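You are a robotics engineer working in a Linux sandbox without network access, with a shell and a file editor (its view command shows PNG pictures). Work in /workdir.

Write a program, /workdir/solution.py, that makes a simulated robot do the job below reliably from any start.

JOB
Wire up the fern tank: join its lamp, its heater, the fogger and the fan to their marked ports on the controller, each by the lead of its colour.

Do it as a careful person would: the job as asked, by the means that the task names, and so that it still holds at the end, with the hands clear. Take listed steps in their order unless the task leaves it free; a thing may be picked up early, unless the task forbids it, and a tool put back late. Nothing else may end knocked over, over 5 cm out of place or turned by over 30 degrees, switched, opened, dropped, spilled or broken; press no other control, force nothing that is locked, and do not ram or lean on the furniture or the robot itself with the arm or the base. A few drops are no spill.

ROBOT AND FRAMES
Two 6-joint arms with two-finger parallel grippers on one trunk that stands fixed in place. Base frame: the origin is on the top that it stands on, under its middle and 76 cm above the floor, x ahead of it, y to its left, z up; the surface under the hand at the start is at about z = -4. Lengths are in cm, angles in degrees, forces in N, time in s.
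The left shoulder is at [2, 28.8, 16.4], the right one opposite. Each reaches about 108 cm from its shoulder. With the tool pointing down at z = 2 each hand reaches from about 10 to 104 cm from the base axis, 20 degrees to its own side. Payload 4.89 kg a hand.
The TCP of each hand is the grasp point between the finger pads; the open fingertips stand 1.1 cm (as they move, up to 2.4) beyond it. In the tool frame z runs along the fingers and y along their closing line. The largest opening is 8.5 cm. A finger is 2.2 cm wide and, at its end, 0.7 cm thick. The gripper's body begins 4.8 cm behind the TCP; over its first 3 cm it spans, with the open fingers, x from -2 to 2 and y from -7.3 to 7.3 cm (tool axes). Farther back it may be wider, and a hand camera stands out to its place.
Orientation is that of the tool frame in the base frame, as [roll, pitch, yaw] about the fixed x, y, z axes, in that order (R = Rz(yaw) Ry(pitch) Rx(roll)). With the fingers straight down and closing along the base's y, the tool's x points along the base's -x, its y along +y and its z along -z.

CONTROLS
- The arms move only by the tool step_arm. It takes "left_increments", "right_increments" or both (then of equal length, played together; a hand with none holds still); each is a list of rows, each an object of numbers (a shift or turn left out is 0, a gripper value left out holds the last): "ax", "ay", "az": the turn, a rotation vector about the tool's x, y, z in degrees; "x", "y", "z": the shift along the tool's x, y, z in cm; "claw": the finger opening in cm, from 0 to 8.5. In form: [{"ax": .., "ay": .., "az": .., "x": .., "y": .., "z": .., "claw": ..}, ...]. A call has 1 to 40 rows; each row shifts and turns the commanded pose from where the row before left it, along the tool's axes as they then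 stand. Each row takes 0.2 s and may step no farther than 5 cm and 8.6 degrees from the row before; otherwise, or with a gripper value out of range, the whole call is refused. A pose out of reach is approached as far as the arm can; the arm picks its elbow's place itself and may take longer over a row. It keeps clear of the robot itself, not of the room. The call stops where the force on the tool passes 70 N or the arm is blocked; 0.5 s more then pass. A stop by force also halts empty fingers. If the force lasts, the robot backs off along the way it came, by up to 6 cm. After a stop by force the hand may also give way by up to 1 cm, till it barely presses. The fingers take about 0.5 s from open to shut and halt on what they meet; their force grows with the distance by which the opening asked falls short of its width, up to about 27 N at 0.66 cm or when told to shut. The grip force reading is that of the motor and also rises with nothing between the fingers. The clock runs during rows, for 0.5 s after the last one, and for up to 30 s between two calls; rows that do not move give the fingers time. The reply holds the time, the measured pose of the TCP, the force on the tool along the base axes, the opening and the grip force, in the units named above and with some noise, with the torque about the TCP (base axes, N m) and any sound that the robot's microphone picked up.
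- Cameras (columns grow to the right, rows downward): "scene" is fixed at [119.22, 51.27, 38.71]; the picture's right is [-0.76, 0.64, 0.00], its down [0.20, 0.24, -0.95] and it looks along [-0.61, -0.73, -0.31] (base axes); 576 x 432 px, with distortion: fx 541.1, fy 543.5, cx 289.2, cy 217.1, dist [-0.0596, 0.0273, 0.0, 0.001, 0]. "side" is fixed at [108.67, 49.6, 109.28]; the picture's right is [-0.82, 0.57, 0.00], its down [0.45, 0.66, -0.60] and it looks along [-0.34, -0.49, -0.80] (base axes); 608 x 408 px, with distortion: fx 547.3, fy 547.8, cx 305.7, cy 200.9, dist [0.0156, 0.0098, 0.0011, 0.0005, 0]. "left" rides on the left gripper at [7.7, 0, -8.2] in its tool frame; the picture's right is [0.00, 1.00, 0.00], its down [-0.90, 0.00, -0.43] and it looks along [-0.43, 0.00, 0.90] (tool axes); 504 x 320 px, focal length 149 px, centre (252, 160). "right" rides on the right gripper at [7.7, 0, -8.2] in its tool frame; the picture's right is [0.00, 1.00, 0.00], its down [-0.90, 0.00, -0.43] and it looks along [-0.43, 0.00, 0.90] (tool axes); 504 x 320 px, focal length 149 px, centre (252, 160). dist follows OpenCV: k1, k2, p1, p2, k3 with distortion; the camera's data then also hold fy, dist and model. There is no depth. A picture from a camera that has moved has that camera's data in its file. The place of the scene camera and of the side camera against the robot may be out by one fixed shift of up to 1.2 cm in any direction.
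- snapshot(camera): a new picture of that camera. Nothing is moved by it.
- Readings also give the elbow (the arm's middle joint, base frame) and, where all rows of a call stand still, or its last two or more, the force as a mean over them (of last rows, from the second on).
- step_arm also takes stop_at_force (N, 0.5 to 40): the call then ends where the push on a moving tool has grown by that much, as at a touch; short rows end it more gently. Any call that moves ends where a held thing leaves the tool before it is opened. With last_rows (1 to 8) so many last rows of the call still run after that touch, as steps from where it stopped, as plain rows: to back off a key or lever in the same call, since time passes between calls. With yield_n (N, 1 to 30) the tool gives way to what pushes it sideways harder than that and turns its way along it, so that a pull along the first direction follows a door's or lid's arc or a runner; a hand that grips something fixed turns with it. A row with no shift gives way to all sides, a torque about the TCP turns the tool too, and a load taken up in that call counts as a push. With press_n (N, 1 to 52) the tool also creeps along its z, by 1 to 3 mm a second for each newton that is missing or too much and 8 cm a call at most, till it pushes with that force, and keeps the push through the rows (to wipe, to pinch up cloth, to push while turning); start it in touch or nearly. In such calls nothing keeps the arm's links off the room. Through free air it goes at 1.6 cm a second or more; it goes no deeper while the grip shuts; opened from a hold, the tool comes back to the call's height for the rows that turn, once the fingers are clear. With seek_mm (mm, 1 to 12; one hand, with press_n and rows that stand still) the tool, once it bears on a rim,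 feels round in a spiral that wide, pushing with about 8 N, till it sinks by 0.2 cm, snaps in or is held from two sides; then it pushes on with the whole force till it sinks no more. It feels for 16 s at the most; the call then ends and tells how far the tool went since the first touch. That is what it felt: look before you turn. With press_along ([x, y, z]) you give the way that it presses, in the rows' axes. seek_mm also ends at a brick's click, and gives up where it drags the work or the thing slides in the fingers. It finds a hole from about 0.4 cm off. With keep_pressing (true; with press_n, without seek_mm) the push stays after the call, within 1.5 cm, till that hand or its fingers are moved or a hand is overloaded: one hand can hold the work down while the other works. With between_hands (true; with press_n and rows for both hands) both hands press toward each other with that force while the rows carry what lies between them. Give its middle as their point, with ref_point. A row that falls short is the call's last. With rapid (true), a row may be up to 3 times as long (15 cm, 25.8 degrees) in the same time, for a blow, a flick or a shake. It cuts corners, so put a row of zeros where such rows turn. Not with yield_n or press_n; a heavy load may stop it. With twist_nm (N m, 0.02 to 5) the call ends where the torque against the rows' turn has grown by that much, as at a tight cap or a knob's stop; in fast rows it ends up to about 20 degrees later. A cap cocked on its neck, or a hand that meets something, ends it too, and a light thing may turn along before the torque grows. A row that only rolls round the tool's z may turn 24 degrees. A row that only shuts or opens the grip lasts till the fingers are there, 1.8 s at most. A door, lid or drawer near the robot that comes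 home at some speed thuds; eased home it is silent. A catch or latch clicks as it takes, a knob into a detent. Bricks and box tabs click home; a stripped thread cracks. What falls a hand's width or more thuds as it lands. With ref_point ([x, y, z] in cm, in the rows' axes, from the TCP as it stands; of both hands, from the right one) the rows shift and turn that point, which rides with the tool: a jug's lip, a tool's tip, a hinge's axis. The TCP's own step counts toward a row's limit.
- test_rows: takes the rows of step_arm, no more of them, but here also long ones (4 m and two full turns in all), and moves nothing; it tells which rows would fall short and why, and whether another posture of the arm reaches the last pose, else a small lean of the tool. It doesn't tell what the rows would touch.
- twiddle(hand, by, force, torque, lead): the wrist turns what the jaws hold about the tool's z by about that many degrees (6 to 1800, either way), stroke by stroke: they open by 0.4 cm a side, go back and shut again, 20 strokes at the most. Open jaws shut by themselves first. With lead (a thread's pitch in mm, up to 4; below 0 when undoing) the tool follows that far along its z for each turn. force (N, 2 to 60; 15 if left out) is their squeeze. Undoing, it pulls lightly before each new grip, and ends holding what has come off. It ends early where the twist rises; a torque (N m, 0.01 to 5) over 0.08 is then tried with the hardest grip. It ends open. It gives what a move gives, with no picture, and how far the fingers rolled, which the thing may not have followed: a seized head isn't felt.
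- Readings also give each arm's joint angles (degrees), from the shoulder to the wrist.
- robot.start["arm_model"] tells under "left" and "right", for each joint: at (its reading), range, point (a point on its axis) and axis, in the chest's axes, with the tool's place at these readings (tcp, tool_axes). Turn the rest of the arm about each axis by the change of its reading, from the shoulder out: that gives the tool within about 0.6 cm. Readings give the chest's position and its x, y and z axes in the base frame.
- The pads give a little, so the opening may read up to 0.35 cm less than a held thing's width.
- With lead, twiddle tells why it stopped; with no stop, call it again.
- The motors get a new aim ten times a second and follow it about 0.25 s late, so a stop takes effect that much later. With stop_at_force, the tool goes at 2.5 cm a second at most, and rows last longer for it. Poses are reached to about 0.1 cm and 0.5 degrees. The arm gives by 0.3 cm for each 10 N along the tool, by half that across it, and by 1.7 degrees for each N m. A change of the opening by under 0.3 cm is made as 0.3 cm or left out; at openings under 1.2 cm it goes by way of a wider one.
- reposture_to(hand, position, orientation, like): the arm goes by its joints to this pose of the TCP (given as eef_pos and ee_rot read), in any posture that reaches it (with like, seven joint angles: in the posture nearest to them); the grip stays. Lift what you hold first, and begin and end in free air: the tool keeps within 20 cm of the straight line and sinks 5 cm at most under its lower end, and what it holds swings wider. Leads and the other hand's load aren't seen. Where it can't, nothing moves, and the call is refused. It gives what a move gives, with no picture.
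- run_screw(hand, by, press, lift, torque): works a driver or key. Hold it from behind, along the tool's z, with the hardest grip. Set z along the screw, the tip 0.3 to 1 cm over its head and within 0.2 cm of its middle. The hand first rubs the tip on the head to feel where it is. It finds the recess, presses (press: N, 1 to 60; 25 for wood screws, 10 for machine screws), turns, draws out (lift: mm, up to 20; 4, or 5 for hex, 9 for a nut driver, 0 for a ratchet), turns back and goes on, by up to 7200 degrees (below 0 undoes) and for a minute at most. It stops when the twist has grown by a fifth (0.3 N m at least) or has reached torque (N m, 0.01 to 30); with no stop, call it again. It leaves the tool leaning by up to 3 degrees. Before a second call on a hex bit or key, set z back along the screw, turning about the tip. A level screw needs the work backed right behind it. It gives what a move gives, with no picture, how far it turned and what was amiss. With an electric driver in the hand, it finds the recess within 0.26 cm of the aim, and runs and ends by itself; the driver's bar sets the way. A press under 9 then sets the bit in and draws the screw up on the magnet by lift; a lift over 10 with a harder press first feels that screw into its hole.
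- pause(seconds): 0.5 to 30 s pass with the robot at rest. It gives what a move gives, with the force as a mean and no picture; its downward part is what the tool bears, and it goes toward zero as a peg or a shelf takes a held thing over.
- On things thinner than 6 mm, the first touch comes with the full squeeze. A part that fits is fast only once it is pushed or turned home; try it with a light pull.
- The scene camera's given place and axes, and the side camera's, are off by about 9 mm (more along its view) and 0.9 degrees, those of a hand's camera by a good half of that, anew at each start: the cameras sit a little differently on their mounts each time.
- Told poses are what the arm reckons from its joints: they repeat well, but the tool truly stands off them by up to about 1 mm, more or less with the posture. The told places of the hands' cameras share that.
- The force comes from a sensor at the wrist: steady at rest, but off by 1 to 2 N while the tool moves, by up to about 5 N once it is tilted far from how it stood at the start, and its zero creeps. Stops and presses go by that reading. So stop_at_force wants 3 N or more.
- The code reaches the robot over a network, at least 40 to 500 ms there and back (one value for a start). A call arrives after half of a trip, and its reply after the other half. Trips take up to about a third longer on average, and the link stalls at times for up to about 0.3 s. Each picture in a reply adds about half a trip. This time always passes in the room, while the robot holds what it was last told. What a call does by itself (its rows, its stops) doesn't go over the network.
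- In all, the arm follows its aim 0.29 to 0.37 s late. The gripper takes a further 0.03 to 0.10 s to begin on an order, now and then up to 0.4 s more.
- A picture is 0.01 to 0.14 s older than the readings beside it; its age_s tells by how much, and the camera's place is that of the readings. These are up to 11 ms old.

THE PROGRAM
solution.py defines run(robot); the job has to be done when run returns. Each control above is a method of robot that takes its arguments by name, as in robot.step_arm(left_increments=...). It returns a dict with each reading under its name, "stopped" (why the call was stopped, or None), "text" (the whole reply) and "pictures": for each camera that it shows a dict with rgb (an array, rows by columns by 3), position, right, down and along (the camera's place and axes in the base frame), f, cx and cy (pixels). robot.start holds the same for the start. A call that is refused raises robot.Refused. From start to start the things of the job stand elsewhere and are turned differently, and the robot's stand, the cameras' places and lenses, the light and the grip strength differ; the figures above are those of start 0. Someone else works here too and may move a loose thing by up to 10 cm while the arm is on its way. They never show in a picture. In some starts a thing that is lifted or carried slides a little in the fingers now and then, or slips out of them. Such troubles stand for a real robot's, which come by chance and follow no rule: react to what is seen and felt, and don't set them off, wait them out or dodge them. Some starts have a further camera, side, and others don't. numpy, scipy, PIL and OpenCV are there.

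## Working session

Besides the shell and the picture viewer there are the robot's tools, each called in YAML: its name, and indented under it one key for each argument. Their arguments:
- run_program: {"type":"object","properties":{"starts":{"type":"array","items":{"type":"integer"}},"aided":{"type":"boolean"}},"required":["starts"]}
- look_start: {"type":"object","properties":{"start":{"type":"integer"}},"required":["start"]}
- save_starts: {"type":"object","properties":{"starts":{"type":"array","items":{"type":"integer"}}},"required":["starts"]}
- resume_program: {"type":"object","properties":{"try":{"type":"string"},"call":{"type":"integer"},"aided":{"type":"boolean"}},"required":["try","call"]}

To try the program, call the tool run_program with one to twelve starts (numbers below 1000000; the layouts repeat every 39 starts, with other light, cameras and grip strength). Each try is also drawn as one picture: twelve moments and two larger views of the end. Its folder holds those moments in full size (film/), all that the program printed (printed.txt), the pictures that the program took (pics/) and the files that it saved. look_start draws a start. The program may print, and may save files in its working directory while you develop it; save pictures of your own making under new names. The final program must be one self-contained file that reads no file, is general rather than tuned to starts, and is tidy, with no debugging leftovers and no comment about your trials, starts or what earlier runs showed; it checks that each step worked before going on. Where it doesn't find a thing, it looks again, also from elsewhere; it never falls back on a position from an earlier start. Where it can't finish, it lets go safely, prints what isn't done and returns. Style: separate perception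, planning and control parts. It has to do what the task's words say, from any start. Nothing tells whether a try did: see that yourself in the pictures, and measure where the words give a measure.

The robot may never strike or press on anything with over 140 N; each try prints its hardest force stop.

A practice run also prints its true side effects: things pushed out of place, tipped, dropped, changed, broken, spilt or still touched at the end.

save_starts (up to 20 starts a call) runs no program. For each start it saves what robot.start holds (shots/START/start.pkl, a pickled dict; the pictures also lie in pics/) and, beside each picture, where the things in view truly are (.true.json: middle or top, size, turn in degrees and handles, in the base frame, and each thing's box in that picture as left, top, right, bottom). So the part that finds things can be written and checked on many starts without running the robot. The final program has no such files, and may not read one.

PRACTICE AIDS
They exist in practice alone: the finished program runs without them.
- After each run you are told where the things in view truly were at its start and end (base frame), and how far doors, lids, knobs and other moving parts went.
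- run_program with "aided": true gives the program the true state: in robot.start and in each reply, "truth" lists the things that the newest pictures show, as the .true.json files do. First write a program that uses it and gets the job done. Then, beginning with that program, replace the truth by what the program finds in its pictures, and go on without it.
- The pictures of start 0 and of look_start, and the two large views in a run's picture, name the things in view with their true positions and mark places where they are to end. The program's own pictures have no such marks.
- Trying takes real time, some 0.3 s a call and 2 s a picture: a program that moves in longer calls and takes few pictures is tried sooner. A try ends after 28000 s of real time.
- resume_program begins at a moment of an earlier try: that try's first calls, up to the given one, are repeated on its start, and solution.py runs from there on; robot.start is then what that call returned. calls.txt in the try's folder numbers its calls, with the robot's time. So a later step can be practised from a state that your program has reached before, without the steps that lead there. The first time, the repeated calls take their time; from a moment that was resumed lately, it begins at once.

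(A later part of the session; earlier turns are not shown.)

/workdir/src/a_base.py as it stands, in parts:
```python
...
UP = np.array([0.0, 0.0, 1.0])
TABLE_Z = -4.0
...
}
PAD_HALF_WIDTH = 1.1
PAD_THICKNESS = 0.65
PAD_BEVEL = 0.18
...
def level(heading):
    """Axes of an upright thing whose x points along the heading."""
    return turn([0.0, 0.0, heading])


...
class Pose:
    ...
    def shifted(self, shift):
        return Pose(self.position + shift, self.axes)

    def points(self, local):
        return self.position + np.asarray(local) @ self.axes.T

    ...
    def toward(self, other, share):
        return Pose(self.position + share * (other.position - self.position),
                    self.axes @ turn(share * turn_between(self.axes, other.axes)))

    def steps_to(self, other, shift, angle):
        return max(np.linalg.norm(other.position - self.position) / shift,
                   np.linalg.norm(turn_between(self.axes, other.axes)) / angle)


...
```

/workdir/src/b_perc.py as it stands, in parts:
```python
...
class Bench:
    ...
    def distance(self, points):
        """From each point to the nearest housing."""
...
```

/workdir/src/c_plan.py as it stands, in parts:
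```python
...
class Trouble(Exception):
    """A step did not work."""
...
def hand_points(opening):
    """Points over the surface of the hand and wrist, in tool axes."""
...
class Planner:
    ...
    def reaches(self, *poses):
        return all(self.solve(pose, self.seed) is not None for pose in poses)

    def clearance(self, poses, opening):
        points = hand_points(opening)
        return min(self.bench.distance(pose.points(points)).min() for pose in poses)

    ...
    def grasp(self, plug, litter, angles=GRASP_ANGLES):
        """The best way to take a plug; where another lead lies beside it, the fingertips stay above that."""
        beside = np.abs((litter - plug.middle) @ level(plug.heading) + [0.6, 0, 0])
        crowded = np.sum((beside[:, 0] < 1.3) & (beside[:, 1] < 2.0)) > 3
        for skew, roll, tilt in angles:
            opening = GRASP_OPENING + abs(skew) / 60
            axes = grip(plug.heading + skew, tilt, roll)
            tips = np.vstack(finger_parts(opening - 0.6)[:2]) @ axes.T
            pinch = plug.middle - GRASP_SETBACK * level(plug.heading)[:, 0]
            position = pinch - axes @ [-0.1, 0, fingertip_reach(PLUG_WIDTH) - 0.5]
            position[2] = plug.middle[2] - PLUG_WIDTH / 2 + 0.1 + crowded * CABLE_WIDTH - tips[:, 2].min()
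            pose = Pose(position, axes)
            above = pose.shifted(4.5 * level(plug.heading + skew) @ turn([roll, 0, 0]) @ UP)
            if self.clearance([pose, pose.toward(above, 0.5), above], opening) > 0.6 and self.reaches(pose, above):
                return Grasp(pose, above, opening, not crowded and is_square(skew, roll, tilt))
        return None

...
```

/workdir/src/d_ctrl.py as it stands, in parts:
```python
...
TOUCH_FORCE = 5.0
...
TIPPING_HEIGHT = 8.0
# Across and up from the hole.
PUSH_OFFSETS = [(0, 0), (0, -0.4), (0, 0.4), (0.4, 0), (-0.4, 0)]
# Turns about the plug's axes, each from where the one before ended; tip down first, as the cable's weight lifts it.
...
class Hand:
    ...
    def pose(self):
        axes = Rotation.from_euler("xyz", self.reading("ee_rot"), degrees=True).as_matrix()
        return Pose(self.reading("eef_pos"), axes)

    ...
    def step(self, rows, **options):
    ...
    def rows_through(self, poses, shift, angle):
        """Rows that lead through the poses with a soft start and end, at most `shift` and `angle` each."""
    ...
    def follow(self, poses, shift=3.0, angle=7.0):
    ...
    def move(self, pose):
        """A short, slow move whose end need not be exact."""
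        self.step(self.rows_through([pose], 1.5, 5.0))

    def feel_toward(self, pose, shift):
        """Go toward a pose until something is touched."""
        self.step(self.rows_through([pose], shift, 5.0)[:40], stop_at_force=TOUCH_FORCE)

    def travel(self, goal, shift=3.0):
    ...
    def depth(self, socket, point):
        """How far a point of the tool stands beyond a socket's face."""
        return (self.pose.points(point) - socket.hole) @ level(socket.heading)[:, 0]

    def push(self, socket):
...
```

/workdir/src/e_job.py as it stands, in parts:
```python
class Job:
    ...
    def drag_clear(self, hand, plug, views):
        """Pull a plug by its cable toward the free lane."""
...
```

```bash
cd /workdir; cat src/e_job.py
```

```text
class Job:
    """The right hand plugs in the tank, which is out of the left one's reach; the left hand does the rest."""

    def __init__(self, robot):
        self.left = Hand(robot, "left", np.inf)
        self.right = Hand(robot, "right", ELBOW_CEILING)
        self.at_work = self.left
        self.bench = None

    def wire(self):
        """The place given with each socket only says where to begin looking for its plug."""
        self.survey()
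        ports, inlets, place = self.bench.ports, self.bench.inlets, self.bench.place
        self.connect(inlets["red"], place(19, 11, 0))
        self.connect(inlets["yellow"], place(19, 11, 0))
        self.connect(ports["yellow"], place(-21, 11, 0))
        self.connect(ports["red"], place(-25, 11, 0))
        for colour, rest in (("green", place(-42, 13, 0)), ("blue", place(-32, 9, 0))):
            self.draw_out(colour, rest)
            self.connect(ports[colour], place(-15, 11, 0))
        self.connect(inlets["blue"], place(-32, 11, 0))
        self.connect(inlets["green"], place(-38, 11, 0))
        self.inspect()
        for _ in range(REPAIR_ROUNDS):
            empty = [socket for socket in self.bench.sockets if not socket.filled]
            for socket in empty:
                self.connect(socket, socket.hole - 11 * level(socket.heading)[:, 0])
            if empty:
                self.inspect()

    def report(self):
        if self.bench is None:
            print("Not done: no lead is plugged in.")
        elif all(socket.filled for socket in self.bench.sockets):
            print("All four leads are plugged in at both ends.")
        else:
            print("Not done: no plug in the " + ", the ".join(s.name for s in self.bench.sockets if not s.filled) + ".")

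    def survey(self):
        hand = self.left
        hand.follow([Pose(np.array([55.0, 12.0, 20.0]), grip(-90, 0))])
        hand.calibrate()
        for stations in SURVEY_STATIONS:
            views = []
            for station in stations:
                hand.follow([Pose(np.array(station, float), grip(-90, 42))])
                views.append(hand.look())
            self.bench = find_bench(views)
            if self.bench:
                return self.sight_in(hand)
        raise Trouble("the marked sockets were not all found")

    def sight_in(self, hand):
        """Look at the sockets from several sides, to true up the camera's mount and their places."""
        hand.planner = Planner(hand.kinematics, self.bench, hand.joints)
        hand.mount = refine_mount(hand.mount, hand.look_from(SIGHTING_STATIONS), self.bench.sockets)

    def inspect(self):
        """A socket whose hole can be seen has lost its plug."""
        views = self.call_on(self.left).look_from(INSPECTION_STATIONS)
        for socket in self.bench.sockets:
            if any(sight_hole(view, socket, 0.7) is not None for view in views):
                socket.filled = False

    def call_on(self, hand):
        """Bring a hand to the bench; the other one leaves it first."""
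        if hand is not self.at_work:
            self.park()
            if hand is self.left:
                hand.follow([LEFT_GATE])
            elif hand.planner is not None:
                hand.take_posture(RIGHT_GATE)
            else:
                for k, joints in enumerate(route_under_shelf(hand.joints)):
                    hand.take_posture(joints)
                    if k == 0:
                        hand.set_opening(2.0)
                self.at_work = hand
                hand.calibrate()
                self.sight_in(hand)
            self.at_work = hand
        return hand

    def park(self):
        hand = self.at_work
        if hand is not None and hand.held is not None:
            self.let_go(hand)
        if hand is self.left:
            hand.follow([LEFT_GATE, LEFT_REST])
        elif hand is self.right:
            hand.travel(hand.planner.reachable(self.bench.place(12, 10, 20), self.bench.heading - 90, GRASP_TILT))
            hand.take_posture(RIGHT_GATE)
            hand.take_posture(RIGHT_REST)
        self.at_work = None

    def connect(self, socket, near):
        hand = self.call_on(self.right if socket.device == "tank" else self.left)
        self.handle(hand, socket.colour, near, lambda square: self.insert(hand, socket, square))

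    def draw_out(self, colour, rest):
        """Pull a lead by its near end until its far end is out from under the tank's leads."""
        hand, bench = self.call_on(self.left), self.bench

        def pull(_square):
            axes = grip(bench.heading + 180, GRASP_TILT)
            out = max(bench.local(hand.pose.position)[1] + 5, 9)
            hand.follow([Pose(bench.place(-42, out, 10), axes), Pose(bench.place(-47, 18, 33), axes)], 1.5)
            hand.follow([Pose(bench.place(-43, 22, 14), grip(bench.heading - 110, GRASP_TILT))], 2.0)
            self.lay_down(hand, rest, bench.heading - 100)

        self.handle(hand, colour, bench.place(-33, 9, 0), pull)

    def handle(self, hand, colour, near, action):
        """Pick up the loose plug nearest to a place and do something with it; start afresh after a mishap."""
        for tries_left in reversed(range(TRIES)):
            try:
                plug, views = self.find(hand, colour, near)
                if plug is None:
                    print(f"No loose {colour} plug is in sight.")
                    return
                near = plug.middle
                action(self.pick(hand, plug, views) or tries_left < 2)
                return
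            except Trouble as trouble:
                print(f"Taking the {colour} lead again: {trouble}.")
                if hand.held is not None:
                    near = self.let_go(hand)

    def find(self, hand, colour, near):
        """The loose plug nearest to a place, looked for there first and then farther and farther off."""
        along, out, _ = self.bench.local(near)
        for shift, lane in [(0, np.clip(out - 2, 9, 26)), *SEARCH_STEPS]:
            middle = np.clip(along + shift, -40, 14)
            side = 5 if self.bench.local(hand.pose.position)[0] > middle else -5
            views = hand.look_from([(middle + side, lane, 8, 0, 12), (middle - side, lane, 8, 0, 12)])
            plugs = views and find_plugs(views, colour, self.bench, self.bench.place(middle, lane, 0), 20)
            if plugs:
                return min(plugs[:2], key=lambda plug: np.linalg.norm(plug.middle - near)), views
        return None, []

    def pick(self, hand, plug, views):
        """Take a plug and lift it; tell whether the grasp is square."""
        for looks in range(4):
            grasp = hand.planner.grasp(plug, find_litter(views, plug.colour, self.bench, plug.middle, 4))
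            if grasp is None:
                self.drag_clear(hand, plug, views)
                raise Trouble("the plug could not be taken where it lay")
            if looks == 3 or looks and hand.pose.steps_to(grasp.above, 1.0, 8.0) < 1:
                break
            hand.travel(grasp.above)
            if abs(hand.opening - grasp.opening) > 0.3:
                hand.set_opening(grasp.opening)
            views = [*views, hand.look()]
            seen = find_plugs(views[-1:], plug.colour, self.bench, plug.middle, 4, [plug.lift])
            if not seen:
                raise Trouble("the plug is no longer where it lay")
            plug = blend_fits(seen[0], plug)
        hand.follow([grasp.pose.toward(grasp.above, 0.5), grasp.pose.toward(grasp.above, 0.2)], 1.5)
        hand.feel_toward(grasp.pose, 0.3)
        hand.set_opening(0)
        hand.held, hand.colour = pinched(hand.pose, plug), plug.colour
        square = grasp.square and not plug.lift and hand.pose.steps_to(grasp.pose, 0.3, 5.0) < 1
        if not hand.holds_plug:
            hand.release()
        hand.follow([grasp.above], 1.5)
        if not hand.holds_plug:
            raise Trouble("the fingers missed the plug")
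        return square

    def drag_clear(self, hand, plug, views):
        """Pull a plug by its cable toward the free lane."""
        grasp = hand.planner.cable_grasp(find_cable(views, plug, self.bench))
        if grasp is None:
            return
        along = np.clip(self.bench.local(plug.middle)[0], -38, 14)
        pull = self.bench.place(along, 12, plug.middle[2]) - plug.middle
        pulled = grasp.above.shifted(pull * min(1.0, 9 / np.linalg.norm(pull)))
        hand.travel(grasp.above)
        hand.set_opening(grasp.opening)
        hand.feel_toward(grasp.pose, 0.5)
        hand.set_opening(0)
        try:
            hand.follow([grasp.pose.toward(grasp.above, 0.6), pulled], 1.5)
        finally:
            hand.release()

    def insert(self, hand, socket, square):
        """Plug the held plug into a socket and leave it there; a plug that sticks half way is left too."""
        if not square:
            raise Trouble("the plug needs a better grasp")
        self.aim(hand, socket)
        at = hand.planner.way_in(hand.held, socket)
        approach = [at(-2.5, 0, 2.0)]
        for across, up in PUSH_OFFSETS:
            hand.follow([*approach, at(-1.7, 0, 0.3), at(-1.0, across, up)], 1.2)
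            unloaded, approach = hand.force, []
            socket.filled = hand.push_home(socket)
            entered = hand.depth(socket, hand.held.points(PLUG_TIP)) > BARREL_LENGTH / 2
            stuck = not socket.filled and not hand.draw_back([at(-1.3, across, up), at(-1.6, 0, 1.5)], unloaded)
            if stuck:
                hand.move(at(0.3, across, up))
                socket.filled = hand.push_home(socket)
            if socket.filled or stuck:
                hand.release(2.4)
                hand.move(at(-1.5, 0, 3.5))
                return
            if entered or not hand.holds_plug:
                break
        hand.follow([at(-3, 0, 3)], 1.2)
        raise Trouble(f"the plug does not go into the {socket.name}")

    def aim(self, hand, socket):
        """With the plug in hand, measure the hole from both sides and check the plug's place in the fingers."""
        rise = socket.hole[2] + 6 - hand.pose.position[2]
        if rise > 8:
            heading = hand.pose.carrying(hand.held).heading
            hand.travel(hand.planner.reachable(hand.pose.position + rise * UP, heading, GRASP_TILT))
        for sightings, noise in ((2, 12), (2, 3), (2, 3), (1, 3)):
            viewpoints = [hand.planner.viewpoint(hand.held, socket, side) for side in (-1, 1)]
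            views = []
            for pose in sorted(viewpoints, key=lambda pose: np.linalg.norm(pose.position - hand.pose.position)):
                hand.travel(pose, 2.0)
                views.append(hand.look())
            if not hand.holds_plug or sign_of_slide(views, socket.colour, hand.held) > 0.04:
                raise Trouble("the plug has slid in the fingers")
            expected, hole = socket.hole, measure_hole(views, socket, sightings)
            if hole is None:
                along = self.bench.local(expected)[0]
                views = hand.look_from([(along + side, 16, expected[2] + 10, 0, 45) for side in (-11, -3, 9)])
                find_socket_again(views, socket, self.bench)
                continue
            heading = measure_heading(views, Socket(socket.colour, hole, socket.heading), noise)
            self.bench.move_device(socket, hole, heading)
            if np.linalg.norm(hole - expected) < 1.2:
                return
        raise Trouble(f"the hole of the {socket.name} is not to be seen")

    def lay_down(self, hand, near, heading):
        """Lay the held plug on clear ground near a place, and tell where; two looks see round its own cable."""
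        along, out, _ = self.bench.local(near)
        views = []
        for shift in (3, 0):
            station = self.bench.place(along + shift, max(out, 11) + shift, 7)
            hand.travel(hand.planner.reachable(station, heading, 15), 2.0)
            views.append(hand.look())
        litter = np.vstack([self.bench.under_cables(),
                            *(find_litter([view], hand.colour, self.bench, near, 25) for view in views)])
        pose = hand.planner.resting_pose(hand.held, near, heading, views[-1], litter)
        hand.travel(pose.shifted(2.5 * UP), 2.0)
        hand.feel_toward(pose.shifted(0.1 * UP), 0.5)
        place = hand.pose.points(hand.held.position)
        hand.release()
        hand.follow([pose.shifted(5 * UP)], 1.5)
        return place

    def let_go(self, hand):
        """Free the hand of whatever it still holds, and tell where the plug should now be."""
        plug = hand.pose.carrying(hand.held)
        try:
            if hand.opening > 0.2:
                return self.lay_down(hand, plug.position, plug.heading)
        except Trouble:
            if hand.held is not None and hand.opening > 0.2:
                hand.feel_toward(hand.pose.shifted((TABLE_Z - hand.pose.position[2]) * UP), 1.0)
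        hand.release()
        hand.move(hand.pose.shifted(4 * UP))
        return plug.position


def run(robot):
    job = Job(robot)
    for part in (job.wire, job.park):
        try:
            part()
        except Trouble as trouble:
            print(f"Stopped: {trouble}.")
    job.report()
```

```bash
cd /workdir; cat src/b_perc.py
```

```text
# ---------------------------------------------------------------------------
# Perception
# ---------------------------------------------------------------------------

# The least colour index of a thin lead; wood is itself somewhat yellow and red.
LEAD_TINT = {"yellow": 0.42, "red": 0.42, "blue": 0.22, "green": 0.22}
# How far above the floor a loose plug may lie, on other cables.
PLUG_LIFTS = (0.0, 0.8, 1.6, 2.4, 3.2)


@dataclass
class Plug:
    colour: str
    middle: np.ndarray
    heading: float
    score: float = 1.0
    lift: float = 0.0


@dataclass(eq=False)
class Socket:
    """A marked socket; the heading is the way in, the housing a box in its axes from the hole."""
    colour: str
    hole: np.ndarray
    heading: float
    name: str = ""
    device: str = ""
    housing: tuple = ()
    filled: bool = False


class Bench:
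    """The board with its sockets, and the housings that the hands must keep clear of."""

    def __init__(self, labels):
        """`labels` holds the two sockets of each colour; the four closest together are the controller's."""
        def spread(choice):
            return np.ptp([socket.hole for socket in choice], axis=0).sum()

        ports = min(itertools.product(*labels.values()), key=spread)
        self.ports = {socket.colour: socket for socket in ports}
        self.inlets = {socket.colour: socket for pair in labels.values() for socket in pair if socket not in ports}
        self.sockets = [*self.ports.values(), *self.inlets.values()]
        for colour, name in DEVICES.items():
            port, inlet = self.ports[colour], self.inlets[colour]
            port.name, port.device, port.housing = f"controller's {name} port", "controller", HOUSINGS["port"]
            inlet.name, inlet.device, inlet.housing = name, "tank" if name in TANK_PARTS else name, HOUSINGS[name]
        holes = np.array([socket.hole for socket in self.sockets])
        spans = (holes[:, None] - holes).reshape(-1, 3)
        spans = spans[spans[:, 0] > 10]
        self.heading = np.degrees(np.median(np.arctan2(spans[:, 1], spans[:, 0])))
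        self.origin = np.mean([socket.hole for socket in ports], 0) * [1, 1, 0]
        for socket in self.sockets:
            socket.heading = self.heading - 90

    def move_device(self, socket, hole, heading):
        """Give a socket a new place; the other sockets of its device go along."""
        pivot, swing = socket.hole, heading - socket.heading
        for other in self.sockets:
            if other.device == socket.device:
                other.hole, other.heading = hole + level(swing) @ (other.hole - pivot), other.heading + swing

    def local(self, points):
        """Along the row of devices, out from their fronts and up, from the controller's middle."""
        return (points - self.origin) @ level(self.heading)

    def place(self, along, out, height):
        return self.origin + level(self.heading) @ [along, out, height]

    def in_front(self, points):
        """Whether the points lie out in front of the row of housings."""
        return (self.local(points)[..., 1] > 0) & (self.distance(points) > 0.3)

    def floor(self, points):
        flat = self.local(points)[..., :2]
        return np.where(((flat > BOARD_OUTLINE[0]) & (flat < BOARD_OUTLINE[1])).all(-1), BOARD_Z, TABLE_Z)

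    def ground(self, centre, reach, pitch, height):
        """A square grid of points round a place, at a height above the floor."""
        x, y = np.meshgrid(*(np.arange(c - reach, c + reach, pitch) for c in centre[:2]))
        return np.dstack([x, y, self.floor(np.dstack([x, y, 0 * x])) + height])

    def under_cables(self):
        """Places on the floor under the cables that hang from the filled sockets."""
        places = np.reshape([socket.hole - out * level(socket.heading)[:, 0]
                             for socket in self.sockets if socket.filled for out in range(14)], (-1, 3))
        places[:, 2] = self.floor(places)
        return places

    def distance(self, points):
        """From each point to the nearest housing."""
        distances = []
        for socket in self.sockets:
            local = (points - socket.hole) @ level(socket.heading)
            beyond = np.maximum(socket.housing[0] - local, local - socket.housing[1])
            distances.append(np.linalg.norm(np.maximum(beyond, 0), axis=-1) + np.minimum(beyond.max(-1), 0))
        return np.min(distances, 0)


class View:
    """One picture of a hand camera, with the camera's corrected place."""

    def __init__(self, picture, tool, mount, opening):
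        self.rgb = np.asarray(picture["rgb"], np.float32)[..., :3]
        self.focal = np.array([picture["f"], picture.get("fy", picture["f"])])
        self.centre = np.array([picture["cx"], picture["cy"]])
        self.tool, self.opening = tool, opening
        self.remount(mount)
        self.covered = np.zeros(self.rgb.shape[:2], np.float32)
        self.cover([tool.points(corners) for corners in finger_parts(opening)])
        self.indices = {}

    def remount(self, mount):
        camera = self.tool.carrying(mount)
        self.position, self.axes = camera.position, camera.axes

    def project(self, points):
        local = (np.asarray(points) - self.position) @ self.axes
        return local[..., :2] / np.maximum(local[..., 2:], 0.1) * self.focal + self.centre

    def shows(self, points):
        """Whether the points lie in the picture and clear of the fingers."""
        u, v = np.moveaxis(self.project(points), -1, 0)
        height, width = self.rgb.shape[:2]
        inside = (u > 8) & (u < width - 8) & (v > 8) & (v < height - 8)
        return inside & (sample(self.covered, np.stack([u, v], -1)) < 0.5)

    def cover(self, parts):
        """Mark what the hand's own parts, each given by its corners, hide."""
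        for corners in parts:
            hull = cv2.convexHull(np.round(self.project(corners)).astype(np.int32))
            cv2.fillConvexPoly(self.covered, hull, 1.0)
        self.covered = cv2.dilate(self.covered, np.ones((7, 7), np.uint8))

    def ray(self, pixel):
        direction = self.axes @ np.append((np.asarray(pixel) - self.centre) / self.focal, 1.0)
        return direction / np.linalg.norm(direction)

    def index(self, colour):
        """How strongly each pixel shows the colour; independent of the light's strength."""
        if colour not in self.indices:
            r, g, b = cv2.split(cv2.GaussianBlur(self.rgb, (0, 0), 0.6))
            value = np.maximum(np.maximum(r, g), b) + 8
            if colour == "dark":
                self.indices[colour] = -value / np.median(value)
            else:
                self.indices[colour] = {
                    "yellow": 1.6 * (np.minimum(r, g) - b) - 0.22 * value,
                    "red": r - g - np.abs(g - b) + 0.08 * value,
                    "green": 1.5 * (g - np.maximum(r, b)) + 0.05 * value,
                    "blue": 1.3 * (b - (r + g) / 2) + 0.1 * value,
                }[colour] / value
        return self.indices[colour]


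def sample(image, pixels):
    pixels = np.asarray(pixels)
    values = ndimage.map_coordinates(image, pixels.reshape(-1, 2).T[::-1], order=1, mode="nearest")
    return values.reshape(pixels.shape[:-1])


def climb(score, start, steps):
    """The parameters near `start` with the highest score."""
    start, steps = np.asarray(start, float), np.asarray(steps, float)
    simplex = np.vstack([np.zeros(len(start)), np.eye(len(start))])
    found = minimize(lambda k: -score(start + k * steps), simplex[0], method="Nelder-Mead",
                     options={"initial_simplex": simplex, "xatol": 0.02, "fatol": 1e-4})
    return start + found.x * steps


def pad_edges(opening):
    """Points on the free edges of both finger pads: pairs along each edge, and a point inside."""
    tip, half = fingertip_reach(opening) - PAD_BEVEL, PAD_HALF_WIDTH
    first, second, inside = [], [], []
    for side in (-1, 1):
        inner, outer = side * opening / 2, side * (opening / 2 + PAD_THICKNESS)
        for a, b, count in (([half, inner, tip], [half, outer, tip], 8),
                            ([half, inner, tip], [-half, inner, tip], 8),
                            ([-half, inner, tip], [-half, inner, tip - 3.0], 8),
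                            ([half, outer, tip], [half, outer, tip - 1.0], 4)):
            points = np.linspace(a, b, count + 4)
            first.append(points[2:-2])
            second.append(points[3:-1])
            inside.append(np.tile([0.3, (inner + outer) / 2, tip - 1.0], (count, 1)))
    return np.array([np.vstack(part) for part in (first, second, inside)])


def calibrate_mount(views):
    """The camera's true pose on the hand, from the outline of the fingers, and how well that fits."""
    edges = [view.tool.points(pad_edges(view.opening)) for view in views]

    def mount(change):
        return Pose(CAMERA_PLACE + CAMERA_AXES @ change[:3], CAMERA_AXES @ turn([0.0, 0.0, change[3]]))

    def contrast(change, gap):
        scores = []
        for view, points in zip(views, edges):
            view.remount(mount(change))
            first, second, inside = view.project(points)
            normals = (second - first)[:, ::-1] * [1, -1]
            normals *= (np.sign(np.sum(normals * (first - inside), 1)) / np.linalg.norm(normals, axis=1))[:, None]
            inner, outer = sample(view.index("dark"), [first - gap * normals, first + gap * normals])
            scores.append(np.tanh(1.5 * (inner - outer)).mean())
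        return np.mean(scores)

    across = np.arange(-1.6, 1.61, 0.2)
    grid = itertools.product(across, across, np.arange(-2.4, 2.41, 0.3), [0.0])
    change = np.array(max(grid, key=lambda c: contrast(np.array(c), 2.5)))
    for gap in (2.0, 1.0):
        change = climb(lambda c: contrast(c, gap), change, [0.05 * gap] * 3 + [0.3 * gap])
    return mount(change), contrast(change, 2.0)


def label_points(margin):
    """Points just inside and just outside a label's edge, from its hole; x points into the hole."""
    def rim(beyond):
        sides = [[0, side * (LABEL_HALF_WIDTH + beyond), height]
                 for height in (-0.8, -0.3, 0.2, 0.7) for side in (-1, 1)]
        return sides + [[0, across, -LABEL_BELOW - beyond] for across in (-1.1, -0.4, 0.4, 1.1)]

    inside = rim(-margin) + [[0, across, 0.7] for across in (-0.6, 0.6)]
    outside = rim(margin) + [[0, across, LABEL_ABOVE + margin] for across in (-0.9, 0.9)]
    return np.array(inside), np.array(outside)


def label_score(views, colour, holes, heading, margin):
    """How well a label with its hole at each of `holes` fits the pictures that show that place."""
    inside, outside = (holes[..., None, :] + points @ level(heading).T for points in label_points(margin))
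    total, count = 0.0, 0.0
    for view in views:
        image = np.clip(view.index(colour), 0.25, 0.75)
        seen = view.shows(holes)
        step = sample(image, view.project(inside)) - sample(image, view.project(outside))
        total, count = total + seen * 2 * step.mean(-1), count + seen
    return total / np.maximum(count, min(len(views), 2))


def find_labels(views, colour, low, high, headings, most):
    """The best labels of a colour within a box, as (hole, heading)."""
    grid = np.stack(np.meshgrid(*(np.arange(a, b + 0.1, 0.9) for a, b in zip(low, high))), -1).reshape(-1, 3)
    coloured = sum(view.shows(grid) * (sample(view.index(colour), view.project(grid - 0.8 * UP)) > 0.4)
                   for view in views)
    grid = grid[coloured >= min(len(views), 2)]
    scores = np.array([label_score(views, colour, grid, heading, 0.6) for heading in headings])
    found = []
    while len(found) < most and scores.size and scores.max() > 0.4:
        k, i = np.unravel_index(scores.argmax(), scores.shape)
        hole = climb(lambda p: label_score(views, colour, p, headings[k], 0.4), grid[i], [0.4] * 3)
        if label_score(views, colour, hole, headings[k], 0.5) > 0.55:
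            found.append((hole, headings[k]))
        scores[:, np.linalg.norm(grid - grid[i], axis=1) < 6] = 0
    return found


def find_bench(views):
    """The bench, if the pictures show two labels of each colour."""
    labels = {colour: [Socket(colour, *label) for label in find_labels(views, colour, *LABEL_REGION, [-90], 2)]
              for colour in DEVICES}
    return Bench(labels) if all(len(pair) == 2 for pair in labels.values()) else None


def find_hole(view, colour, guess, heading, reach):
    """The ray through the dark hole on a label, looked for within `reach` of the guess."""
    pitch = 0.04
    span = np.arange(-reach - 1.0, reach + 1.01, pitch)
    across, height = np.meshgrid(span, span)
    points = guess + np.dstack([0 * across, across, height]) @ level(heading).T
    chroma = np.clip(view.index(colour), 0, None) * view.rgb.max(2)
    pixels = view.project(points)
    patch = cv2.GaussianBlur(sample(chroma, pixels), (0, 0), 0.17 / pitch)
    tint = cv2.GaussianBlur(sample(view.index(colour), pixels), (0, 0), 0.1 / pitch)
    around = [np.round(0.72 / pitch * np.array([np.cos(a), np.sin(a)])).astype(int)
              for a in np.radians(np.arange(0, 360, 45))]
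    ring = np.array([np.roll(patch, shift, (0, 1)) for shift in around])
    on_label = np.min([np.roll(tint, shift, (0, 1)) for shift in around], 0) > 0.38
    depth = (1 - patch / (ring.mean(0) + 1)) * on_label * (np.hypot(across, height) < reach)
    depth *= ring.min(0) > 0.6 * ring.mean(0)
    best = np.unravel_index(depth.argmax(), depth.shape)
    if depth[best] < 0.25 or patch[best] > ndimage.minimum_filter(patch, 7)[best] + 0.03 * ring.mean(0)[best]:
        return None
    weight = np.clip(depth - 0.6 * depth[best], 0, None) * (np.linalg.norm(points - points[best], axis=2) < 0.5)
    return view.ray(view.project(np.tensordot(weight, points, 2) / weight.sum()))


def meet(rays, guess, doubt):
    """The point nearest to all rays (origin, direction); `doubt` is how far off the guess may be."""
    normal, target = np.eye(3) / doubt ** 2, guess / doubt ** 2
    for origin, direction in rays:
        across = (np.eye(3) - np.outer(direction, direction)) / (0.005 * np.linalg.norm(guess - origin)) ** 2
        normal, target = normal + across, target + across @ origin
    return np.linalg.solve(normal, target)


def outline(view, corners, count=36):
    """Evenly spread points on the outline of a convex body, and the outward normals there."""
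    hull = cv2.convexHull(view.project(corners).astype(np.float32))[:, 0].astype(float)
    edges = np.roll(hull, -1, 0) - hull
    lengths = np.linalg.norm(edges, axis=1) + 1e-6
    ends = np.cumsum(lengths)
    along = (np.arange(count) + 0.5) / count * ends[-1]
    k = np.searchsorted(ends, along)
    tangents = edges[k] / lengths[k, None]
    return hull[k] + tangents * (along - ends[k] + lengths[k])[:, None], tangents[:, ::-1] * [1, -1]


def plug_score(views, colour, middle, axes, margin):
    """How well a plug's body, x toward its tip, fits the pictures."""
    half = np.array([PLUG_LENGTH, PLUG_WIDTH - 0.1, PLUG_WIDTH - 0.1]) / 2
    corners = middle + box_corners(-half, half) @ axes.T
    scores = []
    for view in views:
        points, normals = outline(view, corners)
        gap = max(0.8, margin * view.focal[0] / np.linalg.norm(middle - view.position))
        inner, outer = sample(view.index(colour), [points - gap * normals, points + gap * normals])
        scores.append(np.mean(np.tanh(2 * (inner - outer)) * np.clip(inner / 0.4, 0, 1)))
    return np.mean(scores)


def cable_score(views, colour, middle, axes):
    """How surely a cable leaves the plug's rear end."""
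    behind = np.arange(0.6, 4.0, 0.3)[:, None]
    aside = np.linspace(-1, 1, 15) * (0.1 + 0.35 * behind)
    points = middle + np.dstack([0 * aside - PLUG_LENGTH / 2 - behind, aside, 0 * aside - 0.1 * behind]) @ axes.T
    return np.mean([np.clip(sample(view.index(colour), view.project(points)).max(1), 0.2, 0.6) for view in views])


def fit_plug(views, colour, guess, lift):
    """Fit a plug that lies level at the height of the guess; one that is off the floor has to fit better."""
    def pose(p):
        return np.append(p[:2], guess[2]), level(p[2])

    def score(p, margin):
        return plug_score(views, colour, *pose(p), margin)

    best = max((np.append(guess[:2] + shift * level(heading)[:2, 0], heading)
                for heading in range(0, 180, 15) for shift in (-0.6, 0.0, 0.6)), key=lambda p: score(p, 0.3))
    for margin in (0.3, 0.12):
        best = climb(lambda p: score(p, margin), best, [margin, margin, 20 * margin])
    best = max((best, best + [0, 0, 180]), key=lambda p: cable_score(views, colour, *pose(p)))
    return Plug(colour, pose(best)[0], wrap(best[2]), score(best, 0.25) - 0.06 * (lift > 0), lift)


def fit_plugs(views, colour, bench, centre, reach, lift):
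    """Fit a plug to each blob of a colour at `lift` above the floor, within `reach` of a place."""
    pitch = 0.15
    ground = bench.ground(centre, reach, pitch, PLUG_WIDTH / 2 + lift)
    seen = np.array([view.shows(ground) for view in views])
    tint = np.array([sample(view.index(colour), view.project(ground)) > 0.4 for view in views])
    solid = (tint | ~seen).all(0) & seen.any(0) & bench.in_front(ground)
    thickness = ndimage.gaussian_filter(ndimage.distance_transform_edt(solid) * pitch, 2)
    peaks = (thickness > 0.34) & (thickness < 1.3) & (thickness == ndimage.maximum_filter(thickness, 21))
    return [fit_plug([view for view in views if view.shows(guess)], colour, guess, lift)
            for guess in ground[peaks][:16]]


def find_plugs(views, colour, bench, centre, reach, lifts=PLUG_LIFTS):
    """The loose plugs of a colour within `reach` of a place, best first."""
    fits = [fit for lift in lifts for fit in fit_plugs(views, colour, bench, centre, reach, lift)]
    found = []
    for plug in sorted(fits, key=lambda fit: -fit.score):
        # What is raised and close to a housing is a label, or a plug in its socket.
        loose = bench.in_front(plug.middle) and (not plug.lift or bench.distance(plug.middle) > 3)
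        distinct = all(np.linalg.norm(plug.middle - other.middle) > 2.5 + 2 * abs(plug.lift - other.lift)
                       for other in found)
        if plug.score > 0.45 and loose and distinct:
            found.append(plug)
    return found


def blend_fits(close, earlier):
    """A picture from behind tells a plug's place along its axis poorly; an earlier fit that agrees helps."""
    axes = level(close.heading)
    along, across, _ = (earlier.middle - close.middle) @ axes
    if abs(along) < 1.6 and abs(across) < 0.8 and abs(wrap(close.heading - earlier.heading)) < 25:
        close.middle = close.middle + 0.85 * along * axes[:, 0]
    return close


def lead_marks(views, colour, points):
    """For each picture, whether it shows a lead of the colour at each of the points."""
    def tint(view):
        image = view.index(colour)
        if colour == "yellow":
            # The blurred edge of a green lead on wood looks yellow.
            image = image * (ndimage.maximum_filter(view.index("green"), 5) < LEAD_TINT["green"])
        return ndimage.maximum_filter(image, 3)

    return np.array([sample(tint(view), view.project(points)) > LEAD_TINT[colour] for view in views])


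def find_litter(views, colour, bench, centre, reach):
    """Places on the ground, within `reach` of a place, that leads of the other colours cover."""
    ground = bench.ground(centre, reach, 0.25, CABLE_WIDTH / 2)
    seen = np.array([view.shows(ground) for view in views])
    marks = np.array([lead_marks(views, other, ground) for other in DEVICES if other != colour])
    return ground[(marks | ~seen).all(1).any(0) & seen.any(0) & bench.in_front(ground)]


def find_cable(views, plug, bench):
    """Places where a plug's own cable lies on the ground, clear of other leads, with its heading; nearest first."""
    pitch = 0.2
    ground = bench.ground(plug.middle, 18, pitch, CABLE_WIDTH / 2)
    distances = np.linalg.norm(ground - plug.middle, axis=2)
    marks = lead_marks(views, plug.colour, ground)
    pieces = ndimage.label(marks[0] | (distances < 1.5), np.ones((3, 3)))[0]
    cable = pieces == pieces.flat[distances.argmin()]
    others = np.any([lead_marks(views, other, ground) for other in DEVICES if other != plug.colour], (0, 1))
    free = cable & marks.all(0) & (ndimage.distance_transform_edt(~others) * pitch > 1.8)
    found = []
    for distance in range(4, 17, 2):
        stretch = ground[free & (np.abs(distances - distance) < 1)]
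        if len(stretch) > 12:
            spread, axes = np.linalg.eigh(np.cov(stretch[:, :2].T))
            if spread[0] < 0.1 < spread[1]:
                found.append((stretch.mean(0), np.degrees(np.arctan2(axes[1, 1], axes[0, 1]))))
    return found


def sign_of_slide(views, colour, held):
    """How much better the held plug fits the pictures well off its supposed place in the fingers than near it."""
    def score(view, shift, pitch):
        plug = view.tool.carrying(held)
        across = np.cross(plug.position - view.position, plug.axes[:, 1])
        middle = plug.position + shift * across / np.linalg.norm(across)
        return plug_score([view], colour, middle, plug.axes @ turn([0, pitch, 0]), 0.12)

    shifts = np.arange(-1.4, 1.41, 0.07)
    scores = np.array([np.mean([score(view, shift, pitch) for view in views for pitch in (-4, 4)]) for shift in shifts])
    return scores.max() - scores[np.abs(shifts) < 0.33].max()


def sight_hole(view, socket, reach):
    """The ray through a socket's hole, if the picture shows it from near by and from the front."""
    sight = socket.hole - view.position
    distance = np.linalg.norm(sight)
    if view.shows(socket.hole) and distance < 32 and sight @ level(socket.heading)[:, 0] > 0.45 * distance:
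        return find_hole(view, socket.colour, socket.hole, socket.heading, reach)
    return None


def measure_hole(views, socket, sightings=2):
    """Where a socket's hole is, if enough of the pictures show it; else None."""
    rays = [(view.position, sight_hole(view, socket, 1.5)) for view in views]
    rays = [ray for ray in rays if ray[1] is not None]
    return meet(rays, socket.hole, 0.75) if len(rays) >= sightings else None


def measure_heading(views, socket, noise):
    """The way into a socket, from the direction of its label's lower edge; a change within `noise` is ignored."""
    headings = socket.heading + np.arange(-30, 30.1, 0.5)
    across, height = np.meshgrid(np.linspace(-1.4, 1.4, 15), np.arange(-0.5, 0.51, 0.04) - LABEL_BELOW)
    edge = np.dstack([0 * across, across, height])
    points = np.array([socket.hole + edge @ level(heading).T for heading in headings])
    scores = 0 * headings
    for view in views:
        tint = sample(view.index(socket.colour), view.project(points)) * view.shows(points).all(1, keepdims=True)
        scores += (tint[:, 5:] - tint[:, :-5]).mean(2).max(1)
    best = headings[scores.argmax()]
    return best if abs(best - socket.heading) > noise else socket.heading


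def find_socket_again(views, socket, bench):
    """Look round a socket's last known place for its label, in case the device has been moved."""
    reach = np.array([12.0, 12.0, 0.0])
    twin = next(other for other in bench.sockets if other.colour == socket.colour and other is not socket)
    headings = bench.heading - 90 + np.arange(-45, 46, 15)
    for label in find_labels(views, socket.colour, socket.hole - reach, socket.hole + reach, headings, 2):
        found = Socket(socket.colour, *label)
        if np.linalg.norm(found.hole - twin.hole) > 3:
            hole = measure_hole(views, found)
            found.hole = found.hole if hole is None else hole
            bench.move_device(socket, found.hole, measure_heading(views, found, 0))
            return


def refine_mount(mount, views, sockets):
    """Adjust the camera's pose about the fingertips, and the holes, until the rays through each hole meet."""
    sights = [(view, k, sight_hole(view, socket, 1.5)) for view in views for k, socket in enumerate(sockets)]
    sights = [(view, k, view.project(view.position + ray)) for view, k, ray in sights if ray is not None]
    pivot = np.array([0.0, 0.0, fingertip_reach(PLUG_WIDTH)])
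    holes = np.array([socket.hole for socket in sockets])
    doubts = np.array([0.1, 0.1, 0.15] + [0.8] * 3 + [1.0] * holes.size)

    def moved(change):
        swing = mount.axes @ turn(change[3:6]) @ mount.axes.T
        return Pose(pivot + swing @ (mount.position - pivot) + mount.axes @ change[:3], swing @ mount.axes)

    def errors(change):
        places = holes + change[6:].reshape(-1, 3)
        for view in views:
            view.remount(moved(change))
        misses = [(view.project(places[k]) - pixel) / 0.3 for view, k, pixel in sights]
        return np.concatenate([*misses, change / doubts])

    change = least_squares(errors, 0 * doubts, loss="soft_l1").x
    for socket, shift in zip(sockets, change[6:].reshape(-1, 3)):
        socket.hole = socket.hole + shift
    return moved(change)
```

```bash
cd /workdir; python - <<'EOF'
import re
def sub(path, old, new, count=1):
    s = open(path).read()
    assert s.count(old) >= 1, (path, old)
    if count == 1: assert s.count(old) == 1, (path, old, s.count(old))
    open(path, "w").write(s.replace(old, new))

sub("src/d_ctrl.py", '''# Across and up from the hole.
PUSH_OFFSETS = [(0, 0), (0, -0.4), (0, 0.4), (0.4, 0), (-0.4, 0)]''',
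'''# Across and up from the hole; a plug slides in more readily from a little above than from below.
PUSH_OFFSETS = [(0, 0.08), (0, -0.3), (0, 0.5), (0.4, 0.1), (-0.4, 0.1)]''')

sub("src/a_base.py", '''PAD_HALF_WIDTH = 1.1
''', '''SEATED_PLUG = np.array([[-3.5, -0.65, -0.65], [0.0, 0.65, 0.65]])
ROBOT_STAND = np.array([[-120.0, -60.0, -10.0], [-54.8, 90.0, 0.0]])
PAD_HALF_WIDTH = 1.1
''')
sub("src/a_base.py", '''@dataclass
class Pose:''', '''def box_distance(points, box):
    """From each point to a box that is given by its lowest and its highest corner; below zero inside."""
    beyond = np.maximum(box[0] - points, points - box[1])
    return np.linalg.norm(np.maximum(beyond, 0), axis=-1) + np.minimum(beyond.max(-1), 0)


@dataclass
class Pose:''')
sub("src/b_perc.py", '''    filled: bool = False

''', '''    filled: bool = False

    def local(self, points):
        return (points - self.hole) @ level(self.heading)

''')
sub("src/b_perc.py", '''        distances = []
        for socket in self.sockets:
            local = (points - socket.hole) @ level(socket.heading)
            beyond = np.maximum(socket.housing[0] - local, local - socket.housing[1])
            distances.append(np.linalg.norm(np.maximum(beyond, 0), axis=-1) + np.minimum(beyond.max(-1), 0))
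        return np.min(distances, 0)
''', '''        return np.min([box_distance(socket.local(points), socket.housing) for socket in self.sockets], 0)

    def clutter_distance(self, points):
        """From each point to the robot's stand or the nearest plug that sits in a socket."""
        plugs = [box_distance(socket.local(points), SEATED_PLUG) for socket in self.sockets if socket.filled]
        return np.min([box_distance(self.local(points), ROBOT_STAND), *plugs], 0)
''')
sub("src/c_plan.py", '''            if self.clearance([pose, pose.toward(above, 0.5), above], opening) > 0.6 and self.reaches(pose, above):
''', '''            points = np.vstack([pose.toward(above, share).points(hand_points(opening)) for share in (0, 0.5, 1)])
            if (self.bench.distance(points).min() > 0.6 and self.bench.clutter_distance(points).min() > 0.4
                    and self.reaches(pose, above)):
''')
sub("src/d_ctrl.py", '''    def feel_toward(self, pose, shift):
        """Go toward a pose until something is touched."""
        self.step(self.rows_through([pose], shift, 5.0)[:40], stop_at_force=TOUCH_FORCE)
''', '''    def feel_along(self, poses, shift):
        """Go through the poses until something is touched."""
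        self.step(self.rows_through(poses, shift, 5.0)[:40], stop_at_force=TOUCH_FORCE)
''')
sub("src/d_ctrl.py", '''        return (self.pose.points(point) - socket.hole) @ level(socket.heading)[:, 0]
''', '''        return socket.local(self.pose.points(point))[0]
''')
sub("src/e_job.py", '''        hand.follow([grasp.pose.toward(grasp.above, 0.5), grasp.pose.toward(grasp.above, 0.2)], 1.5)
        hand.feel_toward(grasp.pose, 0.3)
''', '''        hand.feel_along([grasp.pose.toward(grasp.above, 0.5), grasp.pose], 0.3)
        if hand.pose.steps_to(grasp.pose, 1.2, 8.0) > 1:
            hand.move(grasp.above)
            self.drag_clear(hand, plug, views)
            raise Trouble("something was in the way of the fingers")
''')
sub("src/e_job.py", "hand.feel_toward(grasp.pose, 0.5)", "hand.feel_along([grasp.pose], 0.5)")
sub("src/e_job.py", "hand.feel_toward(pose.shifted(0.1 * UP), 0.5)", "hand.feel_along([pose.shifted(0.1 * UP)], 0.5)")
sub("src/e_job.py", "hand.feel_toward(hand.pose.shifted((TABLE_Z - hand.pose.position[2]) * UP), 1.0)", "hand.feel_along([hand.pose.shifted((TABLE_Z - hand.pose.position[2]) * UP)], 1.0)")
EOF
grep -n "feel_toward" -r src dev/*.py dev/mk* ; awk 'length>120{print FILENAME": "FNR}' src/*.py; cat dev/mk; cat dev/mkf; ls dev; ls -d runs/* 2>/dev/null | tail -3; ls
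```

```text
#!/bin/sh
cd /workdir; cat src/[a-e]_*.py dev/spy.py > solution.py; python -c "import solution"
#!/bin/bash
cd /workdir; (cat src/[a-e]_*.py dev/spy.py; echo "$1"; cat dev/fault.py) > solution.py
aim.py
along.pkl
ba.py
c.py
chk.py
clear.py
collect.py
cols.py
cov.py
crowd.py
exp1.py
exp2.py
exp3.py
fault.py
fault2.py
fault3.py
fitb.py
gap.py
head.py
inh.py
kin.py
lay.py
lg.py
lib.py
lib2.py
lift.pkl
lit.py
m1.png
mk
mkf
model.py
mont.py
old_marks.py
optroute.py
ortho.py
poses.py
probe_def.py
pushes.py
reach.py
route_def.py
rt.py
rt2.py
skews.py
spy.py
starts.pkl
starts.py
summ.py
t.py
t1.py
t2.py
t3.py
t4.py
t5.py
t_aim.py
t_along.py
t_head.py
t_lift.py
t_lift2.py
t_lift3.py
t_tr.py
t_wide.py
tk.py
tri.py
tri2.py
v.py
z.png
z2.png
zoom.py
runs/054_start576
runs/054_start607
runs/054_start624
dev
old
pics
runs
shots
solution.py
src
start0
```

```bash
cd /workdir; mkdir -p old/src_055; cp src/*.py old/src_055/; dev/mk; cat dev/spy.py | head -80; python -m pyflakes src/a_base.py 2>/dev/null | head
```

```text
# ---- development harness ----
import pickle,traceback,time
np.set_printoptions(precision=1,suppress=True,linewidth=170)
def _f(a): return ','.join(f'{v:.1f}' for v in np.ravel(a))
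class Spy:
    def __init__(s,r): s.r=r;s.start=r.start;s.Refused=r.Refused;s.log=[];s.T={};s.truth=[];s.tag='';s.t=0;s.job=None;s.inh=None;s.dev={};s.slid=[]
    def __getattr__(s,n):
        def f(**k):
            o=getattr(s.r,n)(**k);s.log.append((n,k,o,s.tag));s.truth=o.get('truth',[]);s.t=o.get('t',s.t)
            for t in s.truth:
                s.T[t['name']]=t
                if t['name'] in('fogger','airing fan','controller','fern tank','climate set board'):
                    c=np.append(t['centre'],t['yaw']);p=s.dev.setdefault(t['name'],c)
                    if np.abs(c-p)[:3].max()>.9 or abs(wrap(c[3]-p[3]))>4: print(f' MOVED #{len(s.log)}',s.tag,t['name'],_f(c-p));s.dev[t['name']]=c
            if n=='step_arm':
                if o.get('heard') or o['stopped'] or 'leant' in o['text']:
                    if not('stop_at_force' in k and o.get('heard')=='snap'): print(f' ! #{len(s.log)}',s.tag,o.get('heard') or '',str(o['stopped'] or '').replace('stopped in ','')[:7],'leant'*('leant' in o['text']))
                h=s.job and(s.job.left if 'left_increments' in k else s.job.right)
                if h and h.held is not None:
                    P=Pose(np.array(o[h.side+'_eef_pos']),Rotation.from_euler('xyz',o[h.side+'_ee_rot'],degrees=True).as_matrix()).carrying(h.held);t=_near(s,h.colour,P.position)
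                    if t:
                        e=np.append((t['centre']-P.position)@P.axes,abs(t['tilt']-90)-abs(np.degrees(np.arcsin(P.axes[2,0]))))
                        if 'stop_at_force' not in k and o[h.side+'_width']<2 and np.abs((e-(s.inh if s.inh is not None else 0))/[.45,.3,.25,6]).max()>1: s.inh=e;s.slid.append(f'SLID #{len(s.log)} {s.tag} {_f(e)}')
                        if s.inh is None: s.inh=e
                elif h: s.inh=None
            return o
        return f
def _near(spy,c,p):
    P=[t for t in spy.truth if t['name']==c+' barrel plug']
    return min(P,key=lambda t:np.linalg.norm(t['centre']-p)) if P else None
def _wrap(cls,name,after=None):
    f=getattr(cls,name)
    def g(self,*a,**k):
        old=SPY.tag;SPY.tag=name
        try: r=f(self,*a,**k)
        finally: SPY.tag=old
        if after: after(self,a,r)
        return r
    setattr(cls,name,g)
_run=run
def run(robot):
    global SPY
    SPY=spy=Spy(robot);S={'views':[],'notes':spy.slid}
    look=Hand.look
    def look2(h):
        v=look(h);S['views'].append((len(spy.log),h.side,spy.tag,v.position,v.axes,h.opening));return v
    Hand.look=look2
    def note(*a): S['notes'].append(f'#{len(spy.log)} {spy.t:.0f}s '+' '.join(map(str,a)))
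    def made(j,a,r): spy.job=j
    def found(j,a,r):
        p=r[0]
        if p is None: return
        t=_near(spy,p.colour,p.middle);e=t and (t['centre']-p.middle)@level(p.heading)
        note('found',p.colour,_f(j.bench.local(p.middle)[:2]),f'{wrap(p.heading-j.bench.heading):.0f} sc {p.score:.2f}',t and (_f(e),t['tilt']))
        if t and(np.abs(e).max()>.5 or abs(t['tilt']-90)>5): S['notes'][-1]+=' ODD'
    def picked(j,a,r): note('held',r,_f(a[0].held.position),a[0].opening,spy.inh is not None and _f(spy.inh))
    def inserted(j,a,r):
        s=a[1];t=_near(spy,s.colour,s.hole);note('in',s.name,t and (_f((t['centre']-s.hole)@level(s.heading)),t['tilt']))
    def sighted(j,a,r):
        t=spy.T.get('controller');S['bench']=(j.bench.origin,j.bench.heading)
        if t: note('sighted',a[0].side,_f(a[0].mount.position),_f(turn_between(CAMERA_AXES,a[0].mount.axes)),'ports',_f((np.mean([s.hole for s in j.bench.ports.values()],0)-t['centre'])@level(t['yaw']-180)-[0,5,-.1]))
    _wrap(Job,'__init__',made);_wrap(Job,'sight_in',sighted);_wrap(Job,'lay_down',lambda j,a,r:note('laid',_f(j.bench.local(r))))
    _wrap(Job,'drag_clear',lambda j,a,r:print(f' DRAG #{len(spy.log)}'));_wrap(Job,'inspect');_wrap(Job,'aim');_wrap(Job,'draw_out');_wrap(Job,'park');_wrap(Job,'find',found);_wrap(Job,'pick',picked);_wrap(Job,'insert',inserted)
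    try: _run(spy)
    except Exception: print(traceback.format_exc()[-400:])
    finally:
        print('end',spy.t,'s',len(spy.log),'calls; filled',spy.job.bench and sum(s.filled for s in spy.job.bench.sockets))
        open('notes.txt','w').write('\n'.join(S['notes'])+'\n')
        pickle.dump((spy.log,S),open('log.pkl','wb'))
```

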